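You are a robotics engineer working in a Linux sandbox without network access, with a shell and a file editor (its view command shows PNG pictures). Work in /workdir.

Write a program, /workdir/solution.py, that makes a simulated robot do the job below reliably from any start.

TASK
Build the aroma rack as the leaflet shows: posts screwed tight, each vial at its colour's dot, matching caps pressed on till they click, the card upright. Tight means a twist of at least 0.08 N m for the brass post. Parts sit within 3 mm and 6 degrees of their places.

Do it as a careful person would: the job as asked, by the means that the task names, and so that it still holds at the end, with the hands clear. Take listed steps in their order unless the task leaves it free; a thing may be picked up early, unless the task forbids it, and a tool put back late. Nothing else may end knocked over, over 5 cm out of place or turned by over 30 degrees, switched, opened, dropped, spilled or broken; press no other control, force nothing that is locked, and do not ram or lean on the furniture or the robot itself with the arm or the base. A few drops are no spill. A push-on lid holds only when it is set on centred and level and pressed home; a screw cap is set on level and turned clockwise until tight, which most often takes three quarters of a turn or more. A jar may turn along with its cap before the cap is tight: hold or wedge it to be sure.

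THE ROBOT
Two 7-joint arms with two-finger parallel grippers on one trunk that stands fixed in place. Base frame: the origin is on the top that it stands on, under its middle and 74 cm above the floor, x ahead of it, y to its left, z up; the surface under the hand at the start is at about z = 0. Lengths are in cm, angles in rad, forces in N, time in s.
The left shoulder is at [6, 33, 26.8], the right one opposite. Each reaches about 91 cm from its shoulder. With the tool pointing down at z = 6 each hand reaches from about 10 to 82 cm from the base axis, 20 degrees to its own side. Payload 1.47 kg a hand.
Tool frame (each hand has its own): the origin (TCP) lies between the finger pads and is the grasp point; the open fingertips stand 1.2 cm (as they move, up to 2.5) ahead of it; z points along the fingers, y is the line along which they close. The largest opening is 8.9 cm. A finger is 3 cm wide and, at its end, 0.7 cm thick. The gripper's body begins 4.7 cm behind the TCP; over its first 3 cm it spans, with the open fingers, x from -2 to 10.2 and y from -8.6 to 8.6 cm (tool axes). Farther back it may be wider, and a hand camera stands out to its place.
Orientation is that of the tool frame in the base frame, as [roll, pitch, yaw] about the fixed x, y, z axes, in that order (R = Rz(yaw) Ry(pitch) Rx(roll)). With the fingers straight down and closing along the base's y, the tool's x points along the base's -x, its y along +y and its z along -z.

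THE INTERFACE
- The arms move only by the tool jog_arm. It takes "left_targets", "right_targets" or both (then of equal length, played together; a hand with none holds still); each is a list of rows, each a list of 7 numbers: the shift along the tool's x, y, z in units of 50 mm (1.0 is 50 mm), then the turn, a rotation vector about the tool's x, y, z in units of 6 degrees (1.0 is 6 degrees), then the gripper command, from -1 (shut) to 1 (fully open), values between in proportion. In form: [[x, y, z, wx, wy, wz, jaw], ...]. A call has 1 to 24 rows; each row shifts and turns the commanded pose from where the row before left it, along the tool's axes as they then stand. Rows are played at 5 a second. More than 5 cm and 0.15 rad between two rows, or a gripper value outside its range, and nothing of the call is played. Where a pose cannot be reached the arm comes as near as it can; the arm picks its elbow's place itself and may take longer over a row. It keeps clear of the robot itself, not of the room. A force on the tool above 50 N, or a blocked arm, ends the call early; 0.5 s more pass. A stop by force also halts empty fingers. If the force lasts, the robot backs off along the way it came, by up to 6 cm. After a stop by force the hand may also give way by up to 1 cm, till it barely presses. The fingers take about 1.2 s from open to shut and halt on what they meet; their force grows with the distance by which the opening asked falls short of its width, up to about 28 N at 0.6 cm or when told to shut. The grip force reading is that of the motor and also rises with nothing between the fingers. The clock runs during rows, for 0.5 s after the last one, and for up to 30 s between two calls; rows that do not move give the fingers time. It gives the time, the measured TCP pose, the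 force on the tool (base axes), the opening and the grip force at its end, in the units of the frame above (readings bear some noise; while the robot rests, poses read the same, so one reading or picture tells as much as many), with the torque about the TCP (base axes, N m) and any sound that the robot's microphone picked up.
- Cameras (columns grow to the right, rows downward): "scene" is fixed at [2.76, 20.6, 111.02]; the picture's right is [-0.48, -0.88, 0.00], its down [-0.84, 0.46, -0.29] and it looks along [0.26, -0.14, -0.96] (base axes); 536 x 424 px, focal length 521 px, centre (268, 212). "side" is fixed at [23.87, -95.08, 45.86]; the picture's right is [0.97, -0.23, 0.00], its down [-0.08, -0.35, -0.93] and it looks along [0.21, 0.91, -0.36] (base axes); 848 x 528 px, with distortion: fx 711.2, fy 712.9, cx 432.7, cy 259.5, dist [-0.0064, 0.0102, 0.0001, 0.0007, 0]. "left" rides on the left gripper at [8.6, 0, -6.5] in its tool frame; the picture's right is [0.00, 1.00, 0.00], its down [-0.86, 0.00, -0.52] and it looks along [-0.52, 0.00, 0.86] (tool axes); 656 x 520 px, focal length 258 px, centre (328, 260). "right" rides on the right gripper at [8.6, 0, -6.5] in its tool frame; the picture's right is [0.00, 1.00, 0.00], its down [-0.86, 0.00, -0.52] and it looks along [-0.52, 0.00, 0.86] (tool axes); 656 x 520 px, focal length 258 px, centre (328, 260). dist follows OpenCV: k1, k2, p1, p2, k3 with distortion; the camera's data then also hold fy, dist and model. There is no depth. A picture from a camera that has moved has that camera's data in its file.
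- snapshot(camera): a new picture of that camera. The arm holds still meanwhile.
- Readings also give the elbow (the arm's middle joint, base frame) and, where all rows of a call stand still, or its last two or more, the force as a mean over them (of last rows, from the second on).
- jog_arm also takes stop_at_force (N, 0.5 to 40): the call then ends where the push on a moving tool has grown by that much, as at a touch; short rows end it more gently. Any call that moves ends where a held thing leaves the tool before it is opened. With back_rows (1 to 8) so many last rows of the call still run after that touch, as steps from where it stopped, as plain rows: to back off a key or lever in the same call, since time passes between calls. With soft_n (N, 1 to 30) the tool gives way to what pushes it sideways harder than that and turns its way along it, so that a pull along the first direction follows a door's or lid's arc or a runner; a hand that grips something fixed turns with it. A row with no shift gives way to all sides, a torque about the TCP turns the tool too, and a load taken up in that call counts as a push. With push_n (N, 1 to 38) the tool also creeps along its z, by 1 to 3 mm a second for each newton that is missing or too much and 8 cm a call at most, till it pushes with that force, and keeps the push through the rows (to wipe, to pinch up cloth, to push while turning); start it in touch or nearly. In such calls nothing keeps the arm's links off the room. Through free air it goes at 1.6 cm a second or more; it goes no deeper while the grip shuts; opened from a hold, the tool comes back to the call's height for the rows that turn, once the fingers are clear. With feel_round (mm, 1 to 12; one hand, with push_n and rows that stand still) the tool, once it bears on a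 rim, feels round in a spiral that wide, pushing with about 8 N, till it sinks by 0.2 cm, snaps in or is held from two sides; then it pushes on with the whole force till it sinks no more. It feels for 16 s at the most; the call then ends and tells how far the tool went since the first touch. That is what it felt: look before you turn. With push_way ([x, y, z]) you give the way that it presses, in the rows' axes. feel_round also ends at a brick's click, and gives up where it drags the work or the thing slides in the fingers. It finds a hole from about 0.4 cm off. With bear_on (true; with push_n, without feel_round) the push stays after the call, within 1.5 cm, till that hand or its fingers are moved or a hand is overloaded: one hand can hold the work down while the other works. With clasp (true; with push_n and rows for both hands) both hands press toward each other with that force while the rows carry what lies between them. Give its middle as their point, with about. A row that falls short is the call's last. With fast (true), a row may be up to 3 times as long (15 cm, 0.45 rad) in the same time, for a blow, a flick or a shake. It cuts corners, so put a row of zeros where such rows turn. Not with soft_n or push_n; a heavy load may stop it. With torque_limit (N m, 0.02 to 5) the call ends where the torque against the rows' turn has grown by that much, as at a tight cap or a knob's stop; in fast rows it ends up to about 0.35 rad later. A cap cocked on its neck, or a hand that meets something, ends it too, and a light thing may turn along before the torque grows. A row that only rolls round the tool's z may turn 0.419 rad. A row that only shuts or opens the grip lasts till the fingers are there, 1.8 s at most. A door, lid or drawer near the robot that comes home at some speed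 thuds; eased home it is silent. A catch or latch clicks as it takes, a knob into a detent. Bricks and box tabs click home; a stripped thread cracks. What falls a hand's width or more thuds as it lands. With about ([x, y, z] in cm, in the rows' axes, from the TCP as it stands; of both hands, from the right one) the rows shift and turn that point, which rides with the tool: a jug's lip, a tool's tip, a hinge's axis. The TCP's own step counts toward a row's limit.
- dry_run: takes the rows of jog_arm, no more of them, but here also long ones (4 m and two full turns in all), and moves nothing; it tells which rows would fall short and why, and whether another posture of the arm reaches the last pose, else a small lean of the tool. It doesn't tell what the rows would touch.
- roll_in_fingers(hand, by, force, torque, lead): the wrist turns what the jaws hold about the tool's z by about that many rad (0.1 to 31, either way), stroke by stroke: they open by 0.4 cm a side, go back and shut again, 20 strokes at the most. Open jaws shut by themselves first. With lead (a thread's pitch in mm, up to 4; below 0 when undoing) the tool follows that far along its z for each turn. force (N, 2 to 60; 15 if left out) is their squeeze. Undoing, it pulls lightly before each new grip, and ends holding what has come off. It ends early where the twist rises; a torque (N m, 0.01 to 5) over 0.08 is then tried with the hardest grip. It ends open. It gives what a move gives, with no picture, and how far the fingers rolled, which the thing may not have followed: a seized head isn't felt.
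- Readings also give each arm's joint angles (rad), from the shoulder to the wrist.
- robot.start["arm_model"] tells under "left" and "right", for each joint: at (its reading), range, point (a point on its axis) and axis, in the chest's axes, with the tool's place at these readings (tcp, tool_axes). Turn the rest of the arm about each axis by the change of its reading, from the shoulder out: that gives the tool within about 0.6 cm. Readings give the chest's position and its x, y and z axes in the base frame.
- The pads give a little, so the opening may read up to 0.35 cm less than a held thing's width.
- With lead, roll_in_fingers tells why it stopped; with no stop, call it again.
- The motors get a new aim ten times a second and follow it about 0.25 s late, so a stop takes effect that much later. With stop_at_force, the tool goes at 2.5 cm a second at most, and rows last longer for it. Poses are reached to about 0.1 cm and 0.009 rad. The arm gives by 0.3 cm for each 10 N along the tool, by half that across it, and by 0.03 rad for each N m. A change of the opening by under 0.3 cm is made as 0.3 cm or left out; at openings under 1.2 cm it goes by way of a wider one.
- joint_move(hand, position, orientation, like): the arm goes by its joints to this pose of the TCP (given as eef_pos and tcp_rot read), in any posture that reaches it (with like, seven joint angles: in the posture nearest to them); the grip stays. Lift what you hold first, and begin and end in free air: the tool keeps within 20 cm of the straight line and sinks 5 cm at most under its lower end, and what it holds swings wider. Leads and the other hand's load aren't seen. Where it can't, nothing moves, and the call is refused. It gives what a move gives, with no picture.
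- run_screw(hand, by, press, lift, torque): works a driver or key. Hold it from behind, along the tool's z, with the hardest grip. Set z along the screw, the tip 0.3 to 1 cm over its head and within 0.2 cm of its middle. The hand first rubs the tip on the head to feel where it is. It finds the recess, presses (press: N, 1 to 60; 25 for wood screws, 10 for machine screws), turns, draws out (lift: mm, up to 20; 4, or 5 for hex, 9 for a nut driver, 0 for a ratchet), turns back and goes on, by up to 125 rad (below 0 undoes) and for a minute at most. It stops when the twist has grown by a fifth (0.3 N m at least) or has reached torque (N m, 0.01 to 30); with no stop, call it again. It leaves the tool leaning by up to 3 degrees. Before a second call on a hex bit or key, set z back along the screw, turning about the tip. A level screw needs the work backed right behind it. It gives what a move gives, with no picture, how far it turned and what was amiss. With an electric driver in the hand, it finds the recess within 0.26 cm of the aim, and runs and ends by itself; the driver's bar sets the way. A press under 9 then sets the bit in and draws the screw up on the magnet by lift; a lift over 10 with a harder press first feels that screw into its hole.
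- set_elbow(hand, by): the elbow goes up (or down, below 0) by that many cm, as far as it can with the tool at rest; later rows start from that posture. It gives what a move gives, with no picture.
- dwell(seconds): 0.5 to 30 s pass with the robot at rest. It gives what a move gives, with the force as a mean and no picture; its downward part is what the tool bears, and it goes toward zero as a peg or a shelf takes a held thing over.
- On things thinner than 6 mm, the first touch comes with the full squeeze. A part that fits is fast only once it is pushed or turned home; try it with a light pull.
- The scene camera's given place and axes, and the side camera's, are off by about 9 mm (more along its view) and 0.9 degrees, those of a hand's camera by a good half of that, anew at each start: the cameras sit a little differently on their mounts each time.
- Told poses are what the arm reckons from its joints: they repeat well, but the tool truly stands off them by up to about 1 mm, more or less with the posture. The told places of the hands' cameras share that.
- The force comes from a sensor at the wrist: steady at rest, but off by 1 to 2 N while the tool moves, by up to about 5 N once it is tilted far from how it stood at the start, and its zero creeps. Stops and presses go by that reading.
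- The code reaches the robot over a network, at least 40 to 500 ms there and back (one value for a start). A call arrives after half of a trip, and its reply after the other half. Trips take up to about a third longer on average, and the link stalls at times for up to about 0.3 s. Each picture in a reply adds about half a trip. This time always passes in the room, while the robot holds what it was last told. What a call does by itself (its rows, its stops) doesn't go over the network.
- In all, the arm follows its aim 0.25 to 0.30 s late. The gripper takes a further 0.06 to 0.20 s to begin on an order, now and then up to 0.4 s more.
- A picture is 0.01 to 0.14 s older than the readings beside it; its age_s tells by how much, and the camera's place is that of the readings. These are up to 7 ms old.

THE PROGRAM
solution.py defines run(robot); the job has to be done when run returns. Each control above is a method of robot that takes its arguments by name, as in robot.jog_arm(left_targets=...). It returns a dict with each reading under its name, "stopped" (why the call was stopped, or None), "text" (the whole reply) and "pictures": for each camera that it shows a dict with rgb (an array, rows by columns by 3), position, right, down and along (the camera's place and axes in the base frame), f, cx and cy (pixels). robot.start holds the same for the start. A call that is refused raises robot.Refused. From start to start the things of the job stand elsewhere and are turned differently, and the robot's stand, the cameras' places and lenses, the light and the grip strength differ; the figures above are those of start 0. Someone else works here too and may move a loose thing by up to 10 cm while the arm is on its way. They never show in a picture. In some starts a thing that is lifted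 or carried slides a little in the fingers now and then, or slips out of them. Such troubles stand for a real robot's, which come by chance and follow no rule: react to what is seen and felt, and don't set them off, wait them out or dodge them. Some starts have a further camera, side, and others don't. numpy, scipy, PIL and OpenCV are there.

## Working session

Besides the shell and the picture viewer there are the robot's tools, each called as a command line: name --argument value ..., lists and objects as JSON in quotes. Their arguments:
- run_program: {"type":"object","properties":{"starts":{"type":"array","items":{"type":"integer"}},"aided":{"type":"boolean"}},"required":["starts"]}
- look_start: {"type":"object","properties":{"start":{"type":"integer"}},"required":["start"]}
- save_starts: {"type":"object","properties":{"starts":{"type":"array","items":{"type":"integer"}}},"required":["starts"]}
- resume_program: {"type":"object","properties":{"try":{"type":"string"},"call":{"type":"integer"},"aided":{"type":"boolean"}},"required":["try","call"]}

Start 0 reads:
t: 0.0
left_eef_pos: [38.5, 25.7, 34.35]
left_tcp_rot: [-3.142, 0.0, 3.14]
left_contact_force: [0.0, 0.0, 0.0]
left_ft_torque: [0.0, 0.0, 0.0]
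left_gripper_width: 8.88
left_grip_force: 0.1
left_joint angles: [0.894, -0.578, -0.487, 2.164, -0.258, 1.503, -2.649]
left_elbow: [0.28, 44.01, 53.9]
right_eef_pos: [46.17, -3.29, 36.05]
right_tcp_rot: [3.142, 0.0, 3.14]
right_contact_force: [0.0, 0.0, 0.0]
right_ft_torque: [0.0, 0.0, 0.0]
right_gripper_width: 8.88
right_grip_force: 0.0
right_joint angles: [0.452, 0.084, 0.195, 1.562, -0.016, 1.497, -2.492]
right_elbow: [12.4, -28.8, 55.6]
chest position: [-0.0, -0.0, 26.81]
chest axes: [[1.0, -0.0004, 0.0], [0.0004, 1.0, 0.0], [0.0, 0.0, 1.0]]
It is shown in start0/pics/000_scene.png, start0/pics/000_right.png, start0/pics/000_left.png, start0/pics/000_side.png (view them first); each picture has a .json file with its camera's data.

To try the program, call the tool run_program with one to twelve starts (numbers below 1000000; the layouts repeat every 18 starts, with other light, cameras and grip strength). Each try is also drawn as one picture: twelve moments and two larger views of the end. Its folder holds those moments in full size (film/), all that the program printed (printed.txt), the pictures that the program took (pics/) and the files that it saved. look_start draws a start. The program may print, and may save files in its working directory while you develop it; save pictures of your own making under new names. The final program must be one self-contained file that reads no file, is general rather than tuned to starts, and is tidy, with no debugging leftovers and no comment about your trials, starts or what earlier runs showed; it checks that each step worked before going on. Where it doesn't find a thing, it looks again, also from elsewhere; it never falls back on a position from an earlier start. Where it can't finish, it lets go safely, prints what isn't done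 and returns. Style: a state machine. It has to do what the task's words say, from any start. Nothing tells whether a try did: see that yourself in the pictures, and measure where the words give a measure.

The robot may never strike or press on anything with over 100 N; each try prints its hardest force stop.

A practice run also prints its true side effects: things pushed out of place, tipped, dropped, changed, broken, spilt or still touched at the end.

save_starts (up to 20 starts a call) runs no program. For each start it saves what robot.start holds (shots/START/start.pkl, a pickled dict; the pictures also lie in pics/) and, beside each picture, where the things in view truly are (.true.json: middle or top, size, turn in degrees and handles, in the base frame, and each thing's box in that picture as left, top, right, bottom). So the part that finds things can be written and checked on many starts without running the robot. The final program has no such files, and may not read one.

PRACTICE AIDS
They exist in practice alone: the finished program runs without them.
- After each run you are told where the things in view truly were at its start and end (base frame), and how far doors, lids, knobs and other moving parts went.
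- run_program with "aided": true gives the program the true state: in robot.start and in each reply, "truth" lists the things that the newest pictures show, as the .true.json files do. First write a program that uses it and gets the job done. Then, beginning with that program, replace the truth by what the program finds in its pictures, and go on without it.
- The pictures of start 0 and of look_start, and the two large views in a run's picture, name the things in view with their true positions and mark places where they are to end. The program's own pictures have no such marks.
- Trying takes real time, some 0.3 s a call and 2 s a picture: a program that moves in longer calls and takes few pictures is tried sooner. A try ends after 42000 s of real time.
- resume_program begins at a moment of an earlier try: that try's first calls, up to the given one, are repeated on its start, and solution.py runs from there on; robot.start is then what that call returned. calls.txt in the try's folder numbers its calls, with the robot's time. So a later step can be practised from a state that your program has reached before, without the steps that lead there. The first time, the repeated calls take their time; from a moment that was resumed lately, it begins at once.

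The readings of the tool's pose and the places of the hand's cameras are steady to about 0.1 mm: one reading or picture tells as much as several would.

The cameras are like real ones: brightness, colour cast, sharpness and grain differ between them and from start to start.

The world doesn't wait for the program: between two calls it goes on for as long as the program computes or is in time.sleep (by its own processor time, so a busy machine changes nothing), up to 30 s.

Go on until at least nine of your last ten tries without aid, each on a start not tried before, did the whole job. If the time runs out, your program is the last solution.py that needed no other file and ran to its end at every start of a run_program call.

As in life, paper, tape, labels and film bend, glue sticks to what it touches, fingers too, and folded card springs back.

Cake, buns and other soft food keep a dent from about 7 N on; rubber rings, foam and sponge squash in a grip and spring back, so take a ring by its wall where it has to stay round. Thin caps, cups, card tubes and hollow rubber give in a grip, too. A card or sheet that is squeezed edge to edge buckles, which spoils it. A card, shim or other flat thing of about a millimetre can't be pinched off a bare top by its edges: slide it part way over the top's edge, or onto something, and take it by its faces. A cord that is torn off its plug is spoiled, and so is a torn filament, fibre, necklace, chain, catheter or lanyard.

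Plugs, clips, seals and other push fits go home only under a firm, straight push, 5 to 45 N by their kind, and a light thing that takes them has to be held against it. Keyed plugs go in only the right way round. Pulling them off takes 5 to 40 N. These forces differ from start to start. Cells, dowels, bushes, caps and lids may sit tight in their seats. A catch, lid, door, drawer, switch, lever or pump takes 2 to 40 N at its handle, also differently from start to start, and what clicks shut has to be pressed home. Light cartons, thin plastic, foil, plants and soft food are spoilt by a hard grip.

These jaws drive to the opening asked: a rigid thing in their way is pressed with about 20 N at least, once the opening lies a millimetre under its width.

```bash
cd /workdir; ls -laR . | head -60; cat start0/pics/*.json; nproc; free -g; python3 -V
```

```text
.:
total 16
drwxr-xr-x  4 agent agent 4096 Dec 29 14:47 .
drwxr-xr-x 22 root  root  4096 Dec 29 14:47 ..
drwxr-xr-x  2 agent agent 4096 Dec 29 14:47 pics
drwxr-xr-x  3 agent agent 4096 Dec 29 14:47 start0

./pics:
total 8
drwxr-xr-x 2 agent agent 4096 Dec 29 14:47 .
drwxr-xr-x 4 agent agent 4096 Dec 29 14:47 ..

./start0:
total 12
drwxr-xr-x 3 agent agent 4096 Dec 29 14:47 .
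drwxr-xr-x 4 agent agent 4096 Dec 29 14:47 ..
drwxr-xr-x 2 agent agent 4096 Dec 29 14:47 pics

./start0/pics:
total 1904
drwxr-xr-x 2 agent agent   4096 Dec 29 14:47 .
drwxr-xr-x 3 agent agent   4096 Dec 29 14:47 ..
-rw-r--r-- 1 agent agent    192 Jan  1  1970 000_left.json
-rw-r--r-- 1 agent agent 481867 Jan  1  1970 000_left.png
-rw-r--r-- 1 agent agent    192 Jan  1  1970 000_right.json
-rw-r--r-- 1 agent agent 485500 Jan  1  1970 000_right.png
-rw-r--r-- 1 agent agent    193 Jan  1  1970 000_scene.json
-rw-r--r-- 1 agent agent 335235 Jan  1  1970 000_scene.png
-rw-r--r-- 1 agent agent    271 Jan  1  1970 000_side.json
-rw-r--r-- 1 agent agent 616261 Jan  1  1970 000_side.png
{"position": [29.89, 25.71, 40.9], "right": [0.0017, 1.0, 0.0009], "down": [0.8563, -0.0019, 0.5163], "along": [0.5163, -0.0001, -0.8563], "f": 258.1, "cx": 328.0, "cy": 260.0, "age_s": 0.021}{"position": [37.56, -3.3, 42.56], "right": [0.0022, 1.0, 0.0006], "down": [0.8563, -0.0022, 0.5165], "along": [0.5165, -0.0007, -0.8563], "f": 258.1, "cx": 328.0, "cy": 260.0, "age_s": 0.032}{"position": [2.76, 20.6, 111.02], "right": [-0.4814, -0.8765, 0.0], "down": [-0.838, 0.4603, -0.2929], "along": [0.2567, -0.141, -0.9561], "f": 520.7, "cx": 268.0, "cy": 212.0, "age_s": 0.036}{"position": [23.87, -95.08, 45.86], "right": [0.9743, -0.2252, 0.0], "down": [-0.0805, -0.3482, -0.934], "along": [0.2104, 0.91, -0.3573], "f": 711.2, "cx": 432.7, "cy": 259.5, "fy": 712.9, "dist": [-0.0064, 0.0102, 0.0001, 0.0007, 0], "model": "radial", "age_s": 0.039}2
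               total        used        free      shared  buff/cache   available
Mem:               3           0           3           0           0           3
Swap:              0           0           0
Python 3.13.15
```

View /workdir/start0/pics/000_scene.png

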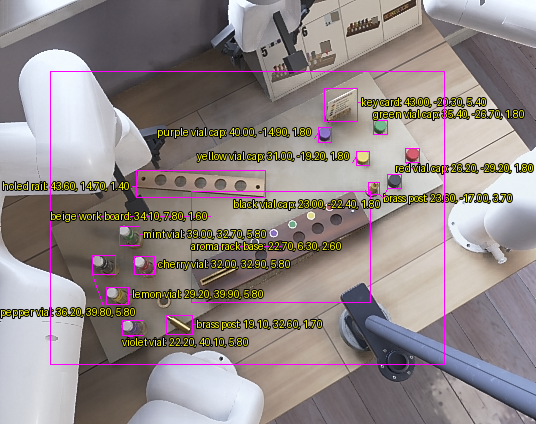

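View /workdir/start0/pics/000_right.png

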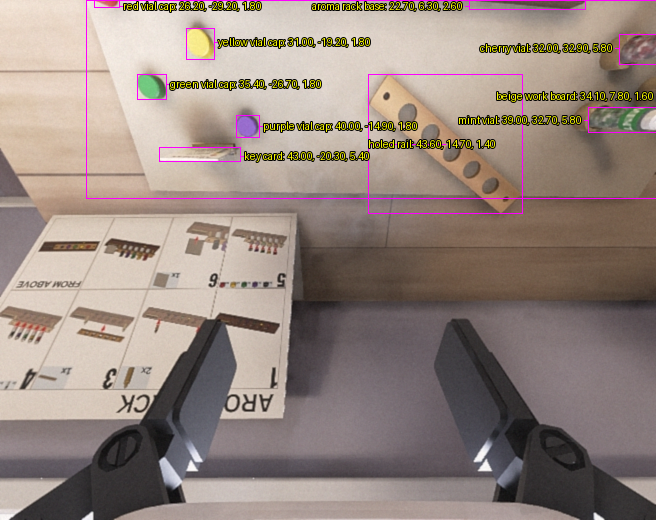

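View /workdir/start0/pics/000_left.png

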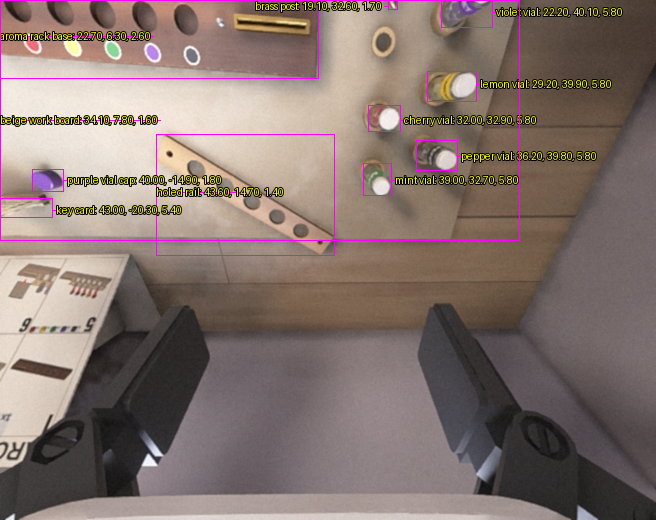

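View /workdir/start0/pics/000_side.png

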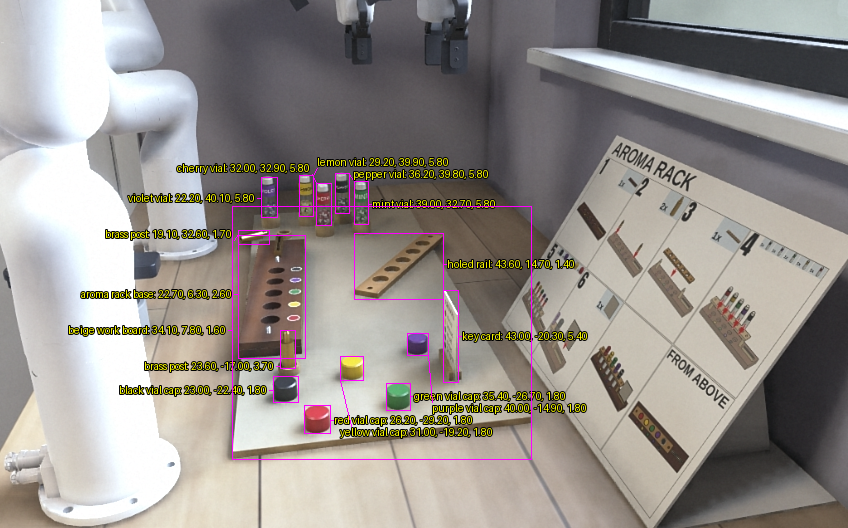

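save_starts --starts '[0,1,2,3,4,5,6,7,8,9,10,11,12,13,14,15,16,17]'

```text
shots/0: start.pkl, pics/000_scene.true.json, pics/000_right.true.json, pics/000_left.true.json, pics/000_side.true.json
shots/1: start.pkl, pics/000_scene.true.json, pics/000_right.true.json, pics/000_left.true.json, pics/000_side.true.json
shots/2: start.pkl, pics/000_scene.true.json, pics/000_right.true.json, pics/000_left.true.json, pics/000_side.true.json
shots/3: start.pkl, pics/000_scene.true.json, pics/000_right.true.json, pics/000_left.true.json, pics/000_side.true.json
shots/4: start.pkl, pics/000_scene.true.json, pics/000_right.true.json, pics/000_left.true.json, pics/000_side.true.json
shots/5: start.pkl, pics/000_scene.true.json, pics/000_right.true.json, pics/000_left.true.json, pics/000_side.true.json
shots/6: start.pkl, pics/000_scene.true.json, pics/000_right.true.json, pics/000_left.true.json, pics/000_side.true.json
shots/7: start.pkl, pics/000_scene.true.json, pics/000_right.true.json, pics/000_left.true.json, pics/000_side.true.json
shots/8: start.pkl, pics/000_scene.true.json, pics/000_right.true.json, pics/000_left.true.json, pics/000_side.true.json
shots/9: start.pkl, pics/000_scene.true.json, pics/000_right.true.json, pics/000_left.true.json, pics/000_side.true.json
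shots/10: start.pkl, pics/000_scene.true.json, pics/000_right.true.json, pics/000_left.true.json, pics/000_side.true.json
shots/11: start.pkl, pics/000_scene.true.json, pics/000_right.true.json, pics/000_left.true.json, pics/000_side.true.json
shots/12: start.pkl, pics/000_scene.true.json, pics/000_right.true.json, pics/000_left.true.json, pics/000_side.true.json
shots/13: start.pkl, pics/000_scene.true.json, pics/000_right.true.json, pics/000_left.true.json, pics/000_side.true.json
shots/14: start.pkl, pics/000_scene.true.json, pics/000_right.true.json, pics/000_left.true.json, pics/000_side.true.json
shots/15: start.pkl, pics/000_scene.true.json, pics/000_right.true.json, pics/000_left.true.json, pics/000_side.true.json
shots/16: start.pkl, pics/000_scene.true.json, pics/000_right.true.json, pics/000_left.true.json, pics/000_side.true.json
shots/17: start.pkl, pics/000_scene.true.json, pics/000_right.true.json, pics/000_left.true.json, pics/000_side.true.json
```

```bash
cd /workdir; ls -R shots | head -40; cat shots/0/pics/*scene.true.json; pip list 2>/dev/null
```

```text
shots:
0
1
10
11
12
13
14
15
16
17
2
3
4
5
6
7
8
9

shots/0:
pics
start.pkl

shots/0/pics:
000_left.json
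000_left.png
000_left.true.json
000_right.json
000_right.png
000_right.true.json
000_scene.json
000_scene.png
000_scene.true.json
000_side.json
000_side.png
000_side.true.json

shots/1:
pics
{"time_s": 0.0, "things": [{"name": "aroma rack base", "centre": [22.7, 6.3, 2.6], "size": [38.0, 7.8, 3.4], "yaw": 86.0, "tilt": 0, "foot_top_z": [0.9, 4.3], "box": [191, 191, 370, 302]}, {"name": "holed rail", "centre": [43.6, 14.7, 1.4], "size": [28.0, 4.0, 0.9], "yaw": 56.0, "tilt": 0, "foot_top_z": [0.9, 1.8], "box": [136, 170, 265, 197]}, {"name": "cherry vial", "centre": [32.0, 32.9, 5.8], "size": [2.4, 2.4, 9.7], "yaw": -91.0, "tilt": 0, "foot_top_z": [0.9, 10.6], "box": [134, 256, 154, 274]}, {"name": "lemon vial", "centre": [29.2, 39.9, 5.8], "size": [2.4, 2.4, 9.7], "yaw": -91.0, "tilt": 0, "foot_top_z": [0.9, 10.6], "box": [106, 287, 128, 304]}, {"name": "mint vial", "centre": [39.0, 32.7, 5.8], "size": [2.4, 2.4, 9.7], "yaw": -91.0, "tilt": 0, "foot_top_z": [0.9, 10.6], "box": [119, 226, 139, 245]}, {"name": "violet vial", "centre": [22.2, 40.1, 5.8], "size": [2.4, 2.4, 9.7], "yaw": -91.0, "tilt": 0, "foot_top_z": [0.9, 10.6], "box": [122, 320, 143, 335]}, {"name": "pepper vial", "centre": [36.2, 39.8, 5.8], "size": [2.4, 2.4, 9.7], "yaw": -91.0, "tilt": 0, "foot_top_z": [0.9, 10.6], "box": [92, 255, 115, 274]}, {"name": "key card", "centre": [43.0, -20.3, 5.4], "size": [7.0, 0.3, 9.0], "yaw": -91.0, "tilt": 0, "foot_top_z": [0.9, 9.9], "box": [324, 88, 357, 121]}, {"name": "brass post", "centre": [19.1, 32.6, 1.7], "size": [1.6, 1.6, 5.6], "yaw": 119.0, "tilt": 90, "foot_top_z": [0.7, 2.6], "box": [166, 315, 192, 334]}, {"name": "brass post", "centre": [23.6, -17.0, 3.7], "size": [1.6, 1.6, 5.6], "yaw": -91.0, "tilt": 0, "foot_top_z": [0.9, 6.5], "box": [368, 182, 379,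 194]}, {"name": "red vial cap", "centre": [26.2, -29.2, 1.8], "size": [2.7, 2.7, 1.8], "yaw": 84.0, "tilt": 0, "foot_top_z": [0.9, 2.8], "box": [405, 148, 419, 162]}, {"name": "yellow vial cap", "centre": [31.0, -19.2, 1.8], "size": [2.7, 2.7, 1.8], "yaw": 133.0, "tilt": 0, "foot_top_z": [0.9, 2.8], "box": [356, 151, 369, 165]}, {"name": "green vial cap", "centre": [35.4, -26.7, 1.8], "size": [2.7, 2.7, 1.8], "yaw": -6.0, "tilt": 0, "foot_top_z": [0.9, 2.8], "box": [373, 120, 387, 134]}, {"name": "purple vial cap", "centre": [40.0, -14.9, 1.8], "size": [2.7, 2.7, 1.8], "yaw": 88.0, "tilt": 0, "foot_top_z": [0.9, 2.8], "box": [318, 127, 331, 142]}, {"name": "black vial cap", "centre": [23.0, -22.4, 1.8], "size": [2.7, 2.7, 1.8], "yaw": 154.0, "tilt": 0, "foot_top_z": [0.9, 2.8], "box": [387, 174, 401, 188]}, {"name": "beige work board", "centre": [34.1, 7.8, 1.6], "size": [80.0, 32.0, 3.1], "yaw": -91.0, "tilt": 0, "foot_top_z": [0.0, 3.1], "box": [50, 71, 444, 364]}]}
```

```bash
cd /workdir; python3 -c "
import pickle,json
d=pickle.load(open('shots/0/start.pkl','rb'))
for k,v in d.items():
    if k=='pictures':
        for c,p in v.items(): print(c,{a:(b.shape if hasattr(b,'shape') and b.ndim>1 else b) for a,b in p.items()})
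    else: print(k,repr(v))
"
python3 -c "import scipy,cv2,numpy,PIL;print(scipy.__version__,cv2.__version__,numpy.__version__)"; python3 -c "import matplotlib" ; python3 -c "import torch"; python3 -c "import sklearn"; which gcc g++
```

```text
stopped None
text 't: 0.0\nleft_eef_pos: [38.5, 25.7, 34.35]\nleft_tcp_rot: [-3.142, 0.0, 3.14]\nleft_contact_force: [0.0, 0.0, 0.0]\nleft_ft_torque: [0.0, 0.0, 0.0]\nleft_gripper_width: 8.88\nleft_grip_force: 0.1\nleft_joint angles: [0.894, -0.578, -0.487, 2.164, -0.258, 1.503, -2.649]\nleft_elbow: [0.28, 44.01, 53.9]\nright_eef_pos: [46.17, -3.29, 36.05]\nright_tcp_rot: [3.142, 0.0, 3.14]\nright_contact_force: [0.0, 0.0, 0.0]\nright_ft_torque: [0.0, 0.0, 0.0]\nright_gripper_width: 8.88\nright_grip_force: 0.0\nright_joint angles: [0.452, 0.084, 0.195, 1.562, -0.016, 1.497, -2.492]\nright_elbow: [12.4, -28.8, 55.6]\nchest position: [-0.0, -0.0, 26.81]\nchest axes: [[1.0, -0.0004, 0.0], [0.0004, 1.0, 0.0], [0.0, 0.0, 1.0]]'
t 0.0
left_eef_pos [38.5, 25.7, 34.35]
left_tcp_rot [-3.142, 0.0, 3.14]
left_contact_force [0.0, 0.0, 0.0]
left_ft_torque [0.0, 0.0, 0.0]
left_gripper_width 8.88
left_grip_force 0.1
left_joint angles [0.894, -0.578, -0.487, 2.164, -0.258, 1.503, -2.649]
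left_elbow [0.28, 44.01, 53.9]
right_eef_pos [46.17, -3.29, 36.05]
right_tcp_rot [3.142, 0.0, 3.14]
right_contact_force [0.0, 0.0, 0.0]
right_ft_torque [0.0, 0.0, 0.0]
right_gripper_width 8.88
right_grip_force 0.0
right_joint angles [0.452, 0.084, 0.195, 1.562, -0.016, 1.497, -2.492]
right_elbow [12.4, -28.8, 55.6]
chest position [-0.0, -0.0, 26.81]
chest axes [[1.0, -0.0004, 0.0], [0.0004, 1.0, 0.0], [0.0, 0.0, 1.0]]
scene {'position': array([  2.76,  20.6 , 111.02]), 'right': array([-0.4814, -0.8765,  0.    ]), 'down': array([-0.838 ,  0.4603, -0.2929]), 'along': array([ 0.2567, -0.141 , -0.9561]), 'f': 520.7, 'cx': 268.0, 'cy': 212.0, 'age_s': 0.036, 'rgb': (424, 536, 3)}
right {'position': array([37.56, -3.3 , 42.56]), 'right': array([2.2e-03, 1.0e+00, 6.0e-04]), 'down': array([ 0.8563, -0.0022,  0.5165]), 'along': array([ 5.165e-01, -7.000e-04, -8.563e-01]), 'f': 258.1, 'cx': 328.0, 'cy': 260.0, 'age_s': 0.032, 'rgb': (520, 656, 3)}
left {'position': array([29.89, 25.71, 40.9 ]), 'right': array([1.7e-03, 1.0e+00, 9.0e-04]), 'down': array([ 0.8563, -0.0019,  0.5163]), 'along': array([ 5.163e-01, -1.000e-04, -8.563e-01]), 'f': 258.1, 'cx': 328.0, 'cy': 260.0, 'age_s': 0.021, 'rgb': (520, 656, 3)}
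side {'position': array([ 23.87, -95.08,  45.86]), 'right': array([ 0.9743, -0.2252,  0.    ]), 'down': array([-0.0805, -0.3482, -0.934 ]), 'along': array([ 0.2104,  0.91  , -0.3573]), 'f': 711.2, 'cx': 432.7, 'cy': 259.5, 'fy': 712.9, 'dist': array([-0.0064,  0.0102,  0.0001,  0.0007,  0.    ]), 'model': 'radial', 'age_s': 0.039, 'rgb': (528, 848, 3)}
arm_model {'left': {'at': [0.89291, -0.57823, -0.48712, 2.16421, -0.25883, 1.50308, -2.64906], 'range': [[-3.05433, 3.05433], [-2.02458, 2.05949], [-3.05433, 3.05433], [-0.05236, 3.15905], [-3.05433, 3.05433], [-1.65806, 3.10669], [-3.05433, 3.05433]], 'point': [[6.0, 33.0, 0.0], [6.0, 33.0, 0.0], [-4.04, 45.47, 24.54], [0.31, 43.99, 27.08], [31.79, 29.31, 32.23], [31.79, 29.31, 32.23], [38.48, 25.71, 22.52]], 'axis': [[0.0, 0.0, -1.0], [0.7789, 0.6272, 0.0], [0.3427, -0.4257, -0.8375], [0.4425, 0.8595, -0.2558], [-0.8787, 0.4726, 0.0679], [0.4736, 0.8807, -0.0004], [0.0004, 0.0002, 1.0]], 'slides': [False, False, False, False, False, False, False], 'tcp': [38.47, 25.7, 7.54], 'tool_axes': [[-1.0, 0.0008, 0.0004], [0.0008, 1.0, -0.0002], [-0.0004, -0.0002, -1.0]]}, 'right': {'at': [0.45291, 0.0843, 0.1953, 1.56277, -0.01641, 1.49679, -2.49181], 'range': [[-3.05433, 3.05433], [-2.02458, 2.05949], [-3.05433, 3.05433], [-0.05236, 3.15905], [-3.05433, 3.05433], [-1.65806, 3.10669], [-3.05433, 3.05433]], 'point': [[6.0, -33.0, 0.0], [6.0, -33.0, 0.0], [8.22, -31.92, 29.2], [12.39, -28.76, 28.77], [40.14, -7.88, 33.94], [40.14, -7.88, 33.94], [46.19, -3.29, 24.23]], 'axis': [[0.0, 0.0, 1.0], [-0.4375, 0.8992, 0.0], [0.0757, 0.0368, 0.9964], [-0.6031, 0.7975, 0.0163], [0.7947, 0.6025, -0.0746], [-0.6041, 0.7969, 0.0], [-0.0006, -0.0004, -1.0]], 'slides': [False, False, False, False, False, False, False], 'tcp': [46.18, -3.3, 9.25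], 'tool_axes': [[-1.0, 0.0011, 0.0006], [0.0011, 1.0, -0.0004], [-0.0006, -0.0004, -1.0]]}}
1.16.1 4.12.0 2.3.5Traceback (most recent call last):
  File "<string>", line 1, in <module>
    import matplotlib
ModuleNotFoundError: No module named 'matplotlib'
Traceback (most recent call last):
  File "<string>", line 1, in <module>
    import torch
ModuleNotFoundError: No module named 'torch'
Traceback (most recent call last):
  File "<string>", line 1, in <module>
    import sklearn
ModuleNotFoundError: No module named 'sklearn'
which: no gcc in (/usr/local/sbin:/usr/local/bin:/usr/sbin:/usr/bin:/sbin:/bin)
which: no g++ in (/usr/local/sbin:/usr/local/bin:/usr/sbin:/usr/bin:/sbin:/bin)
```

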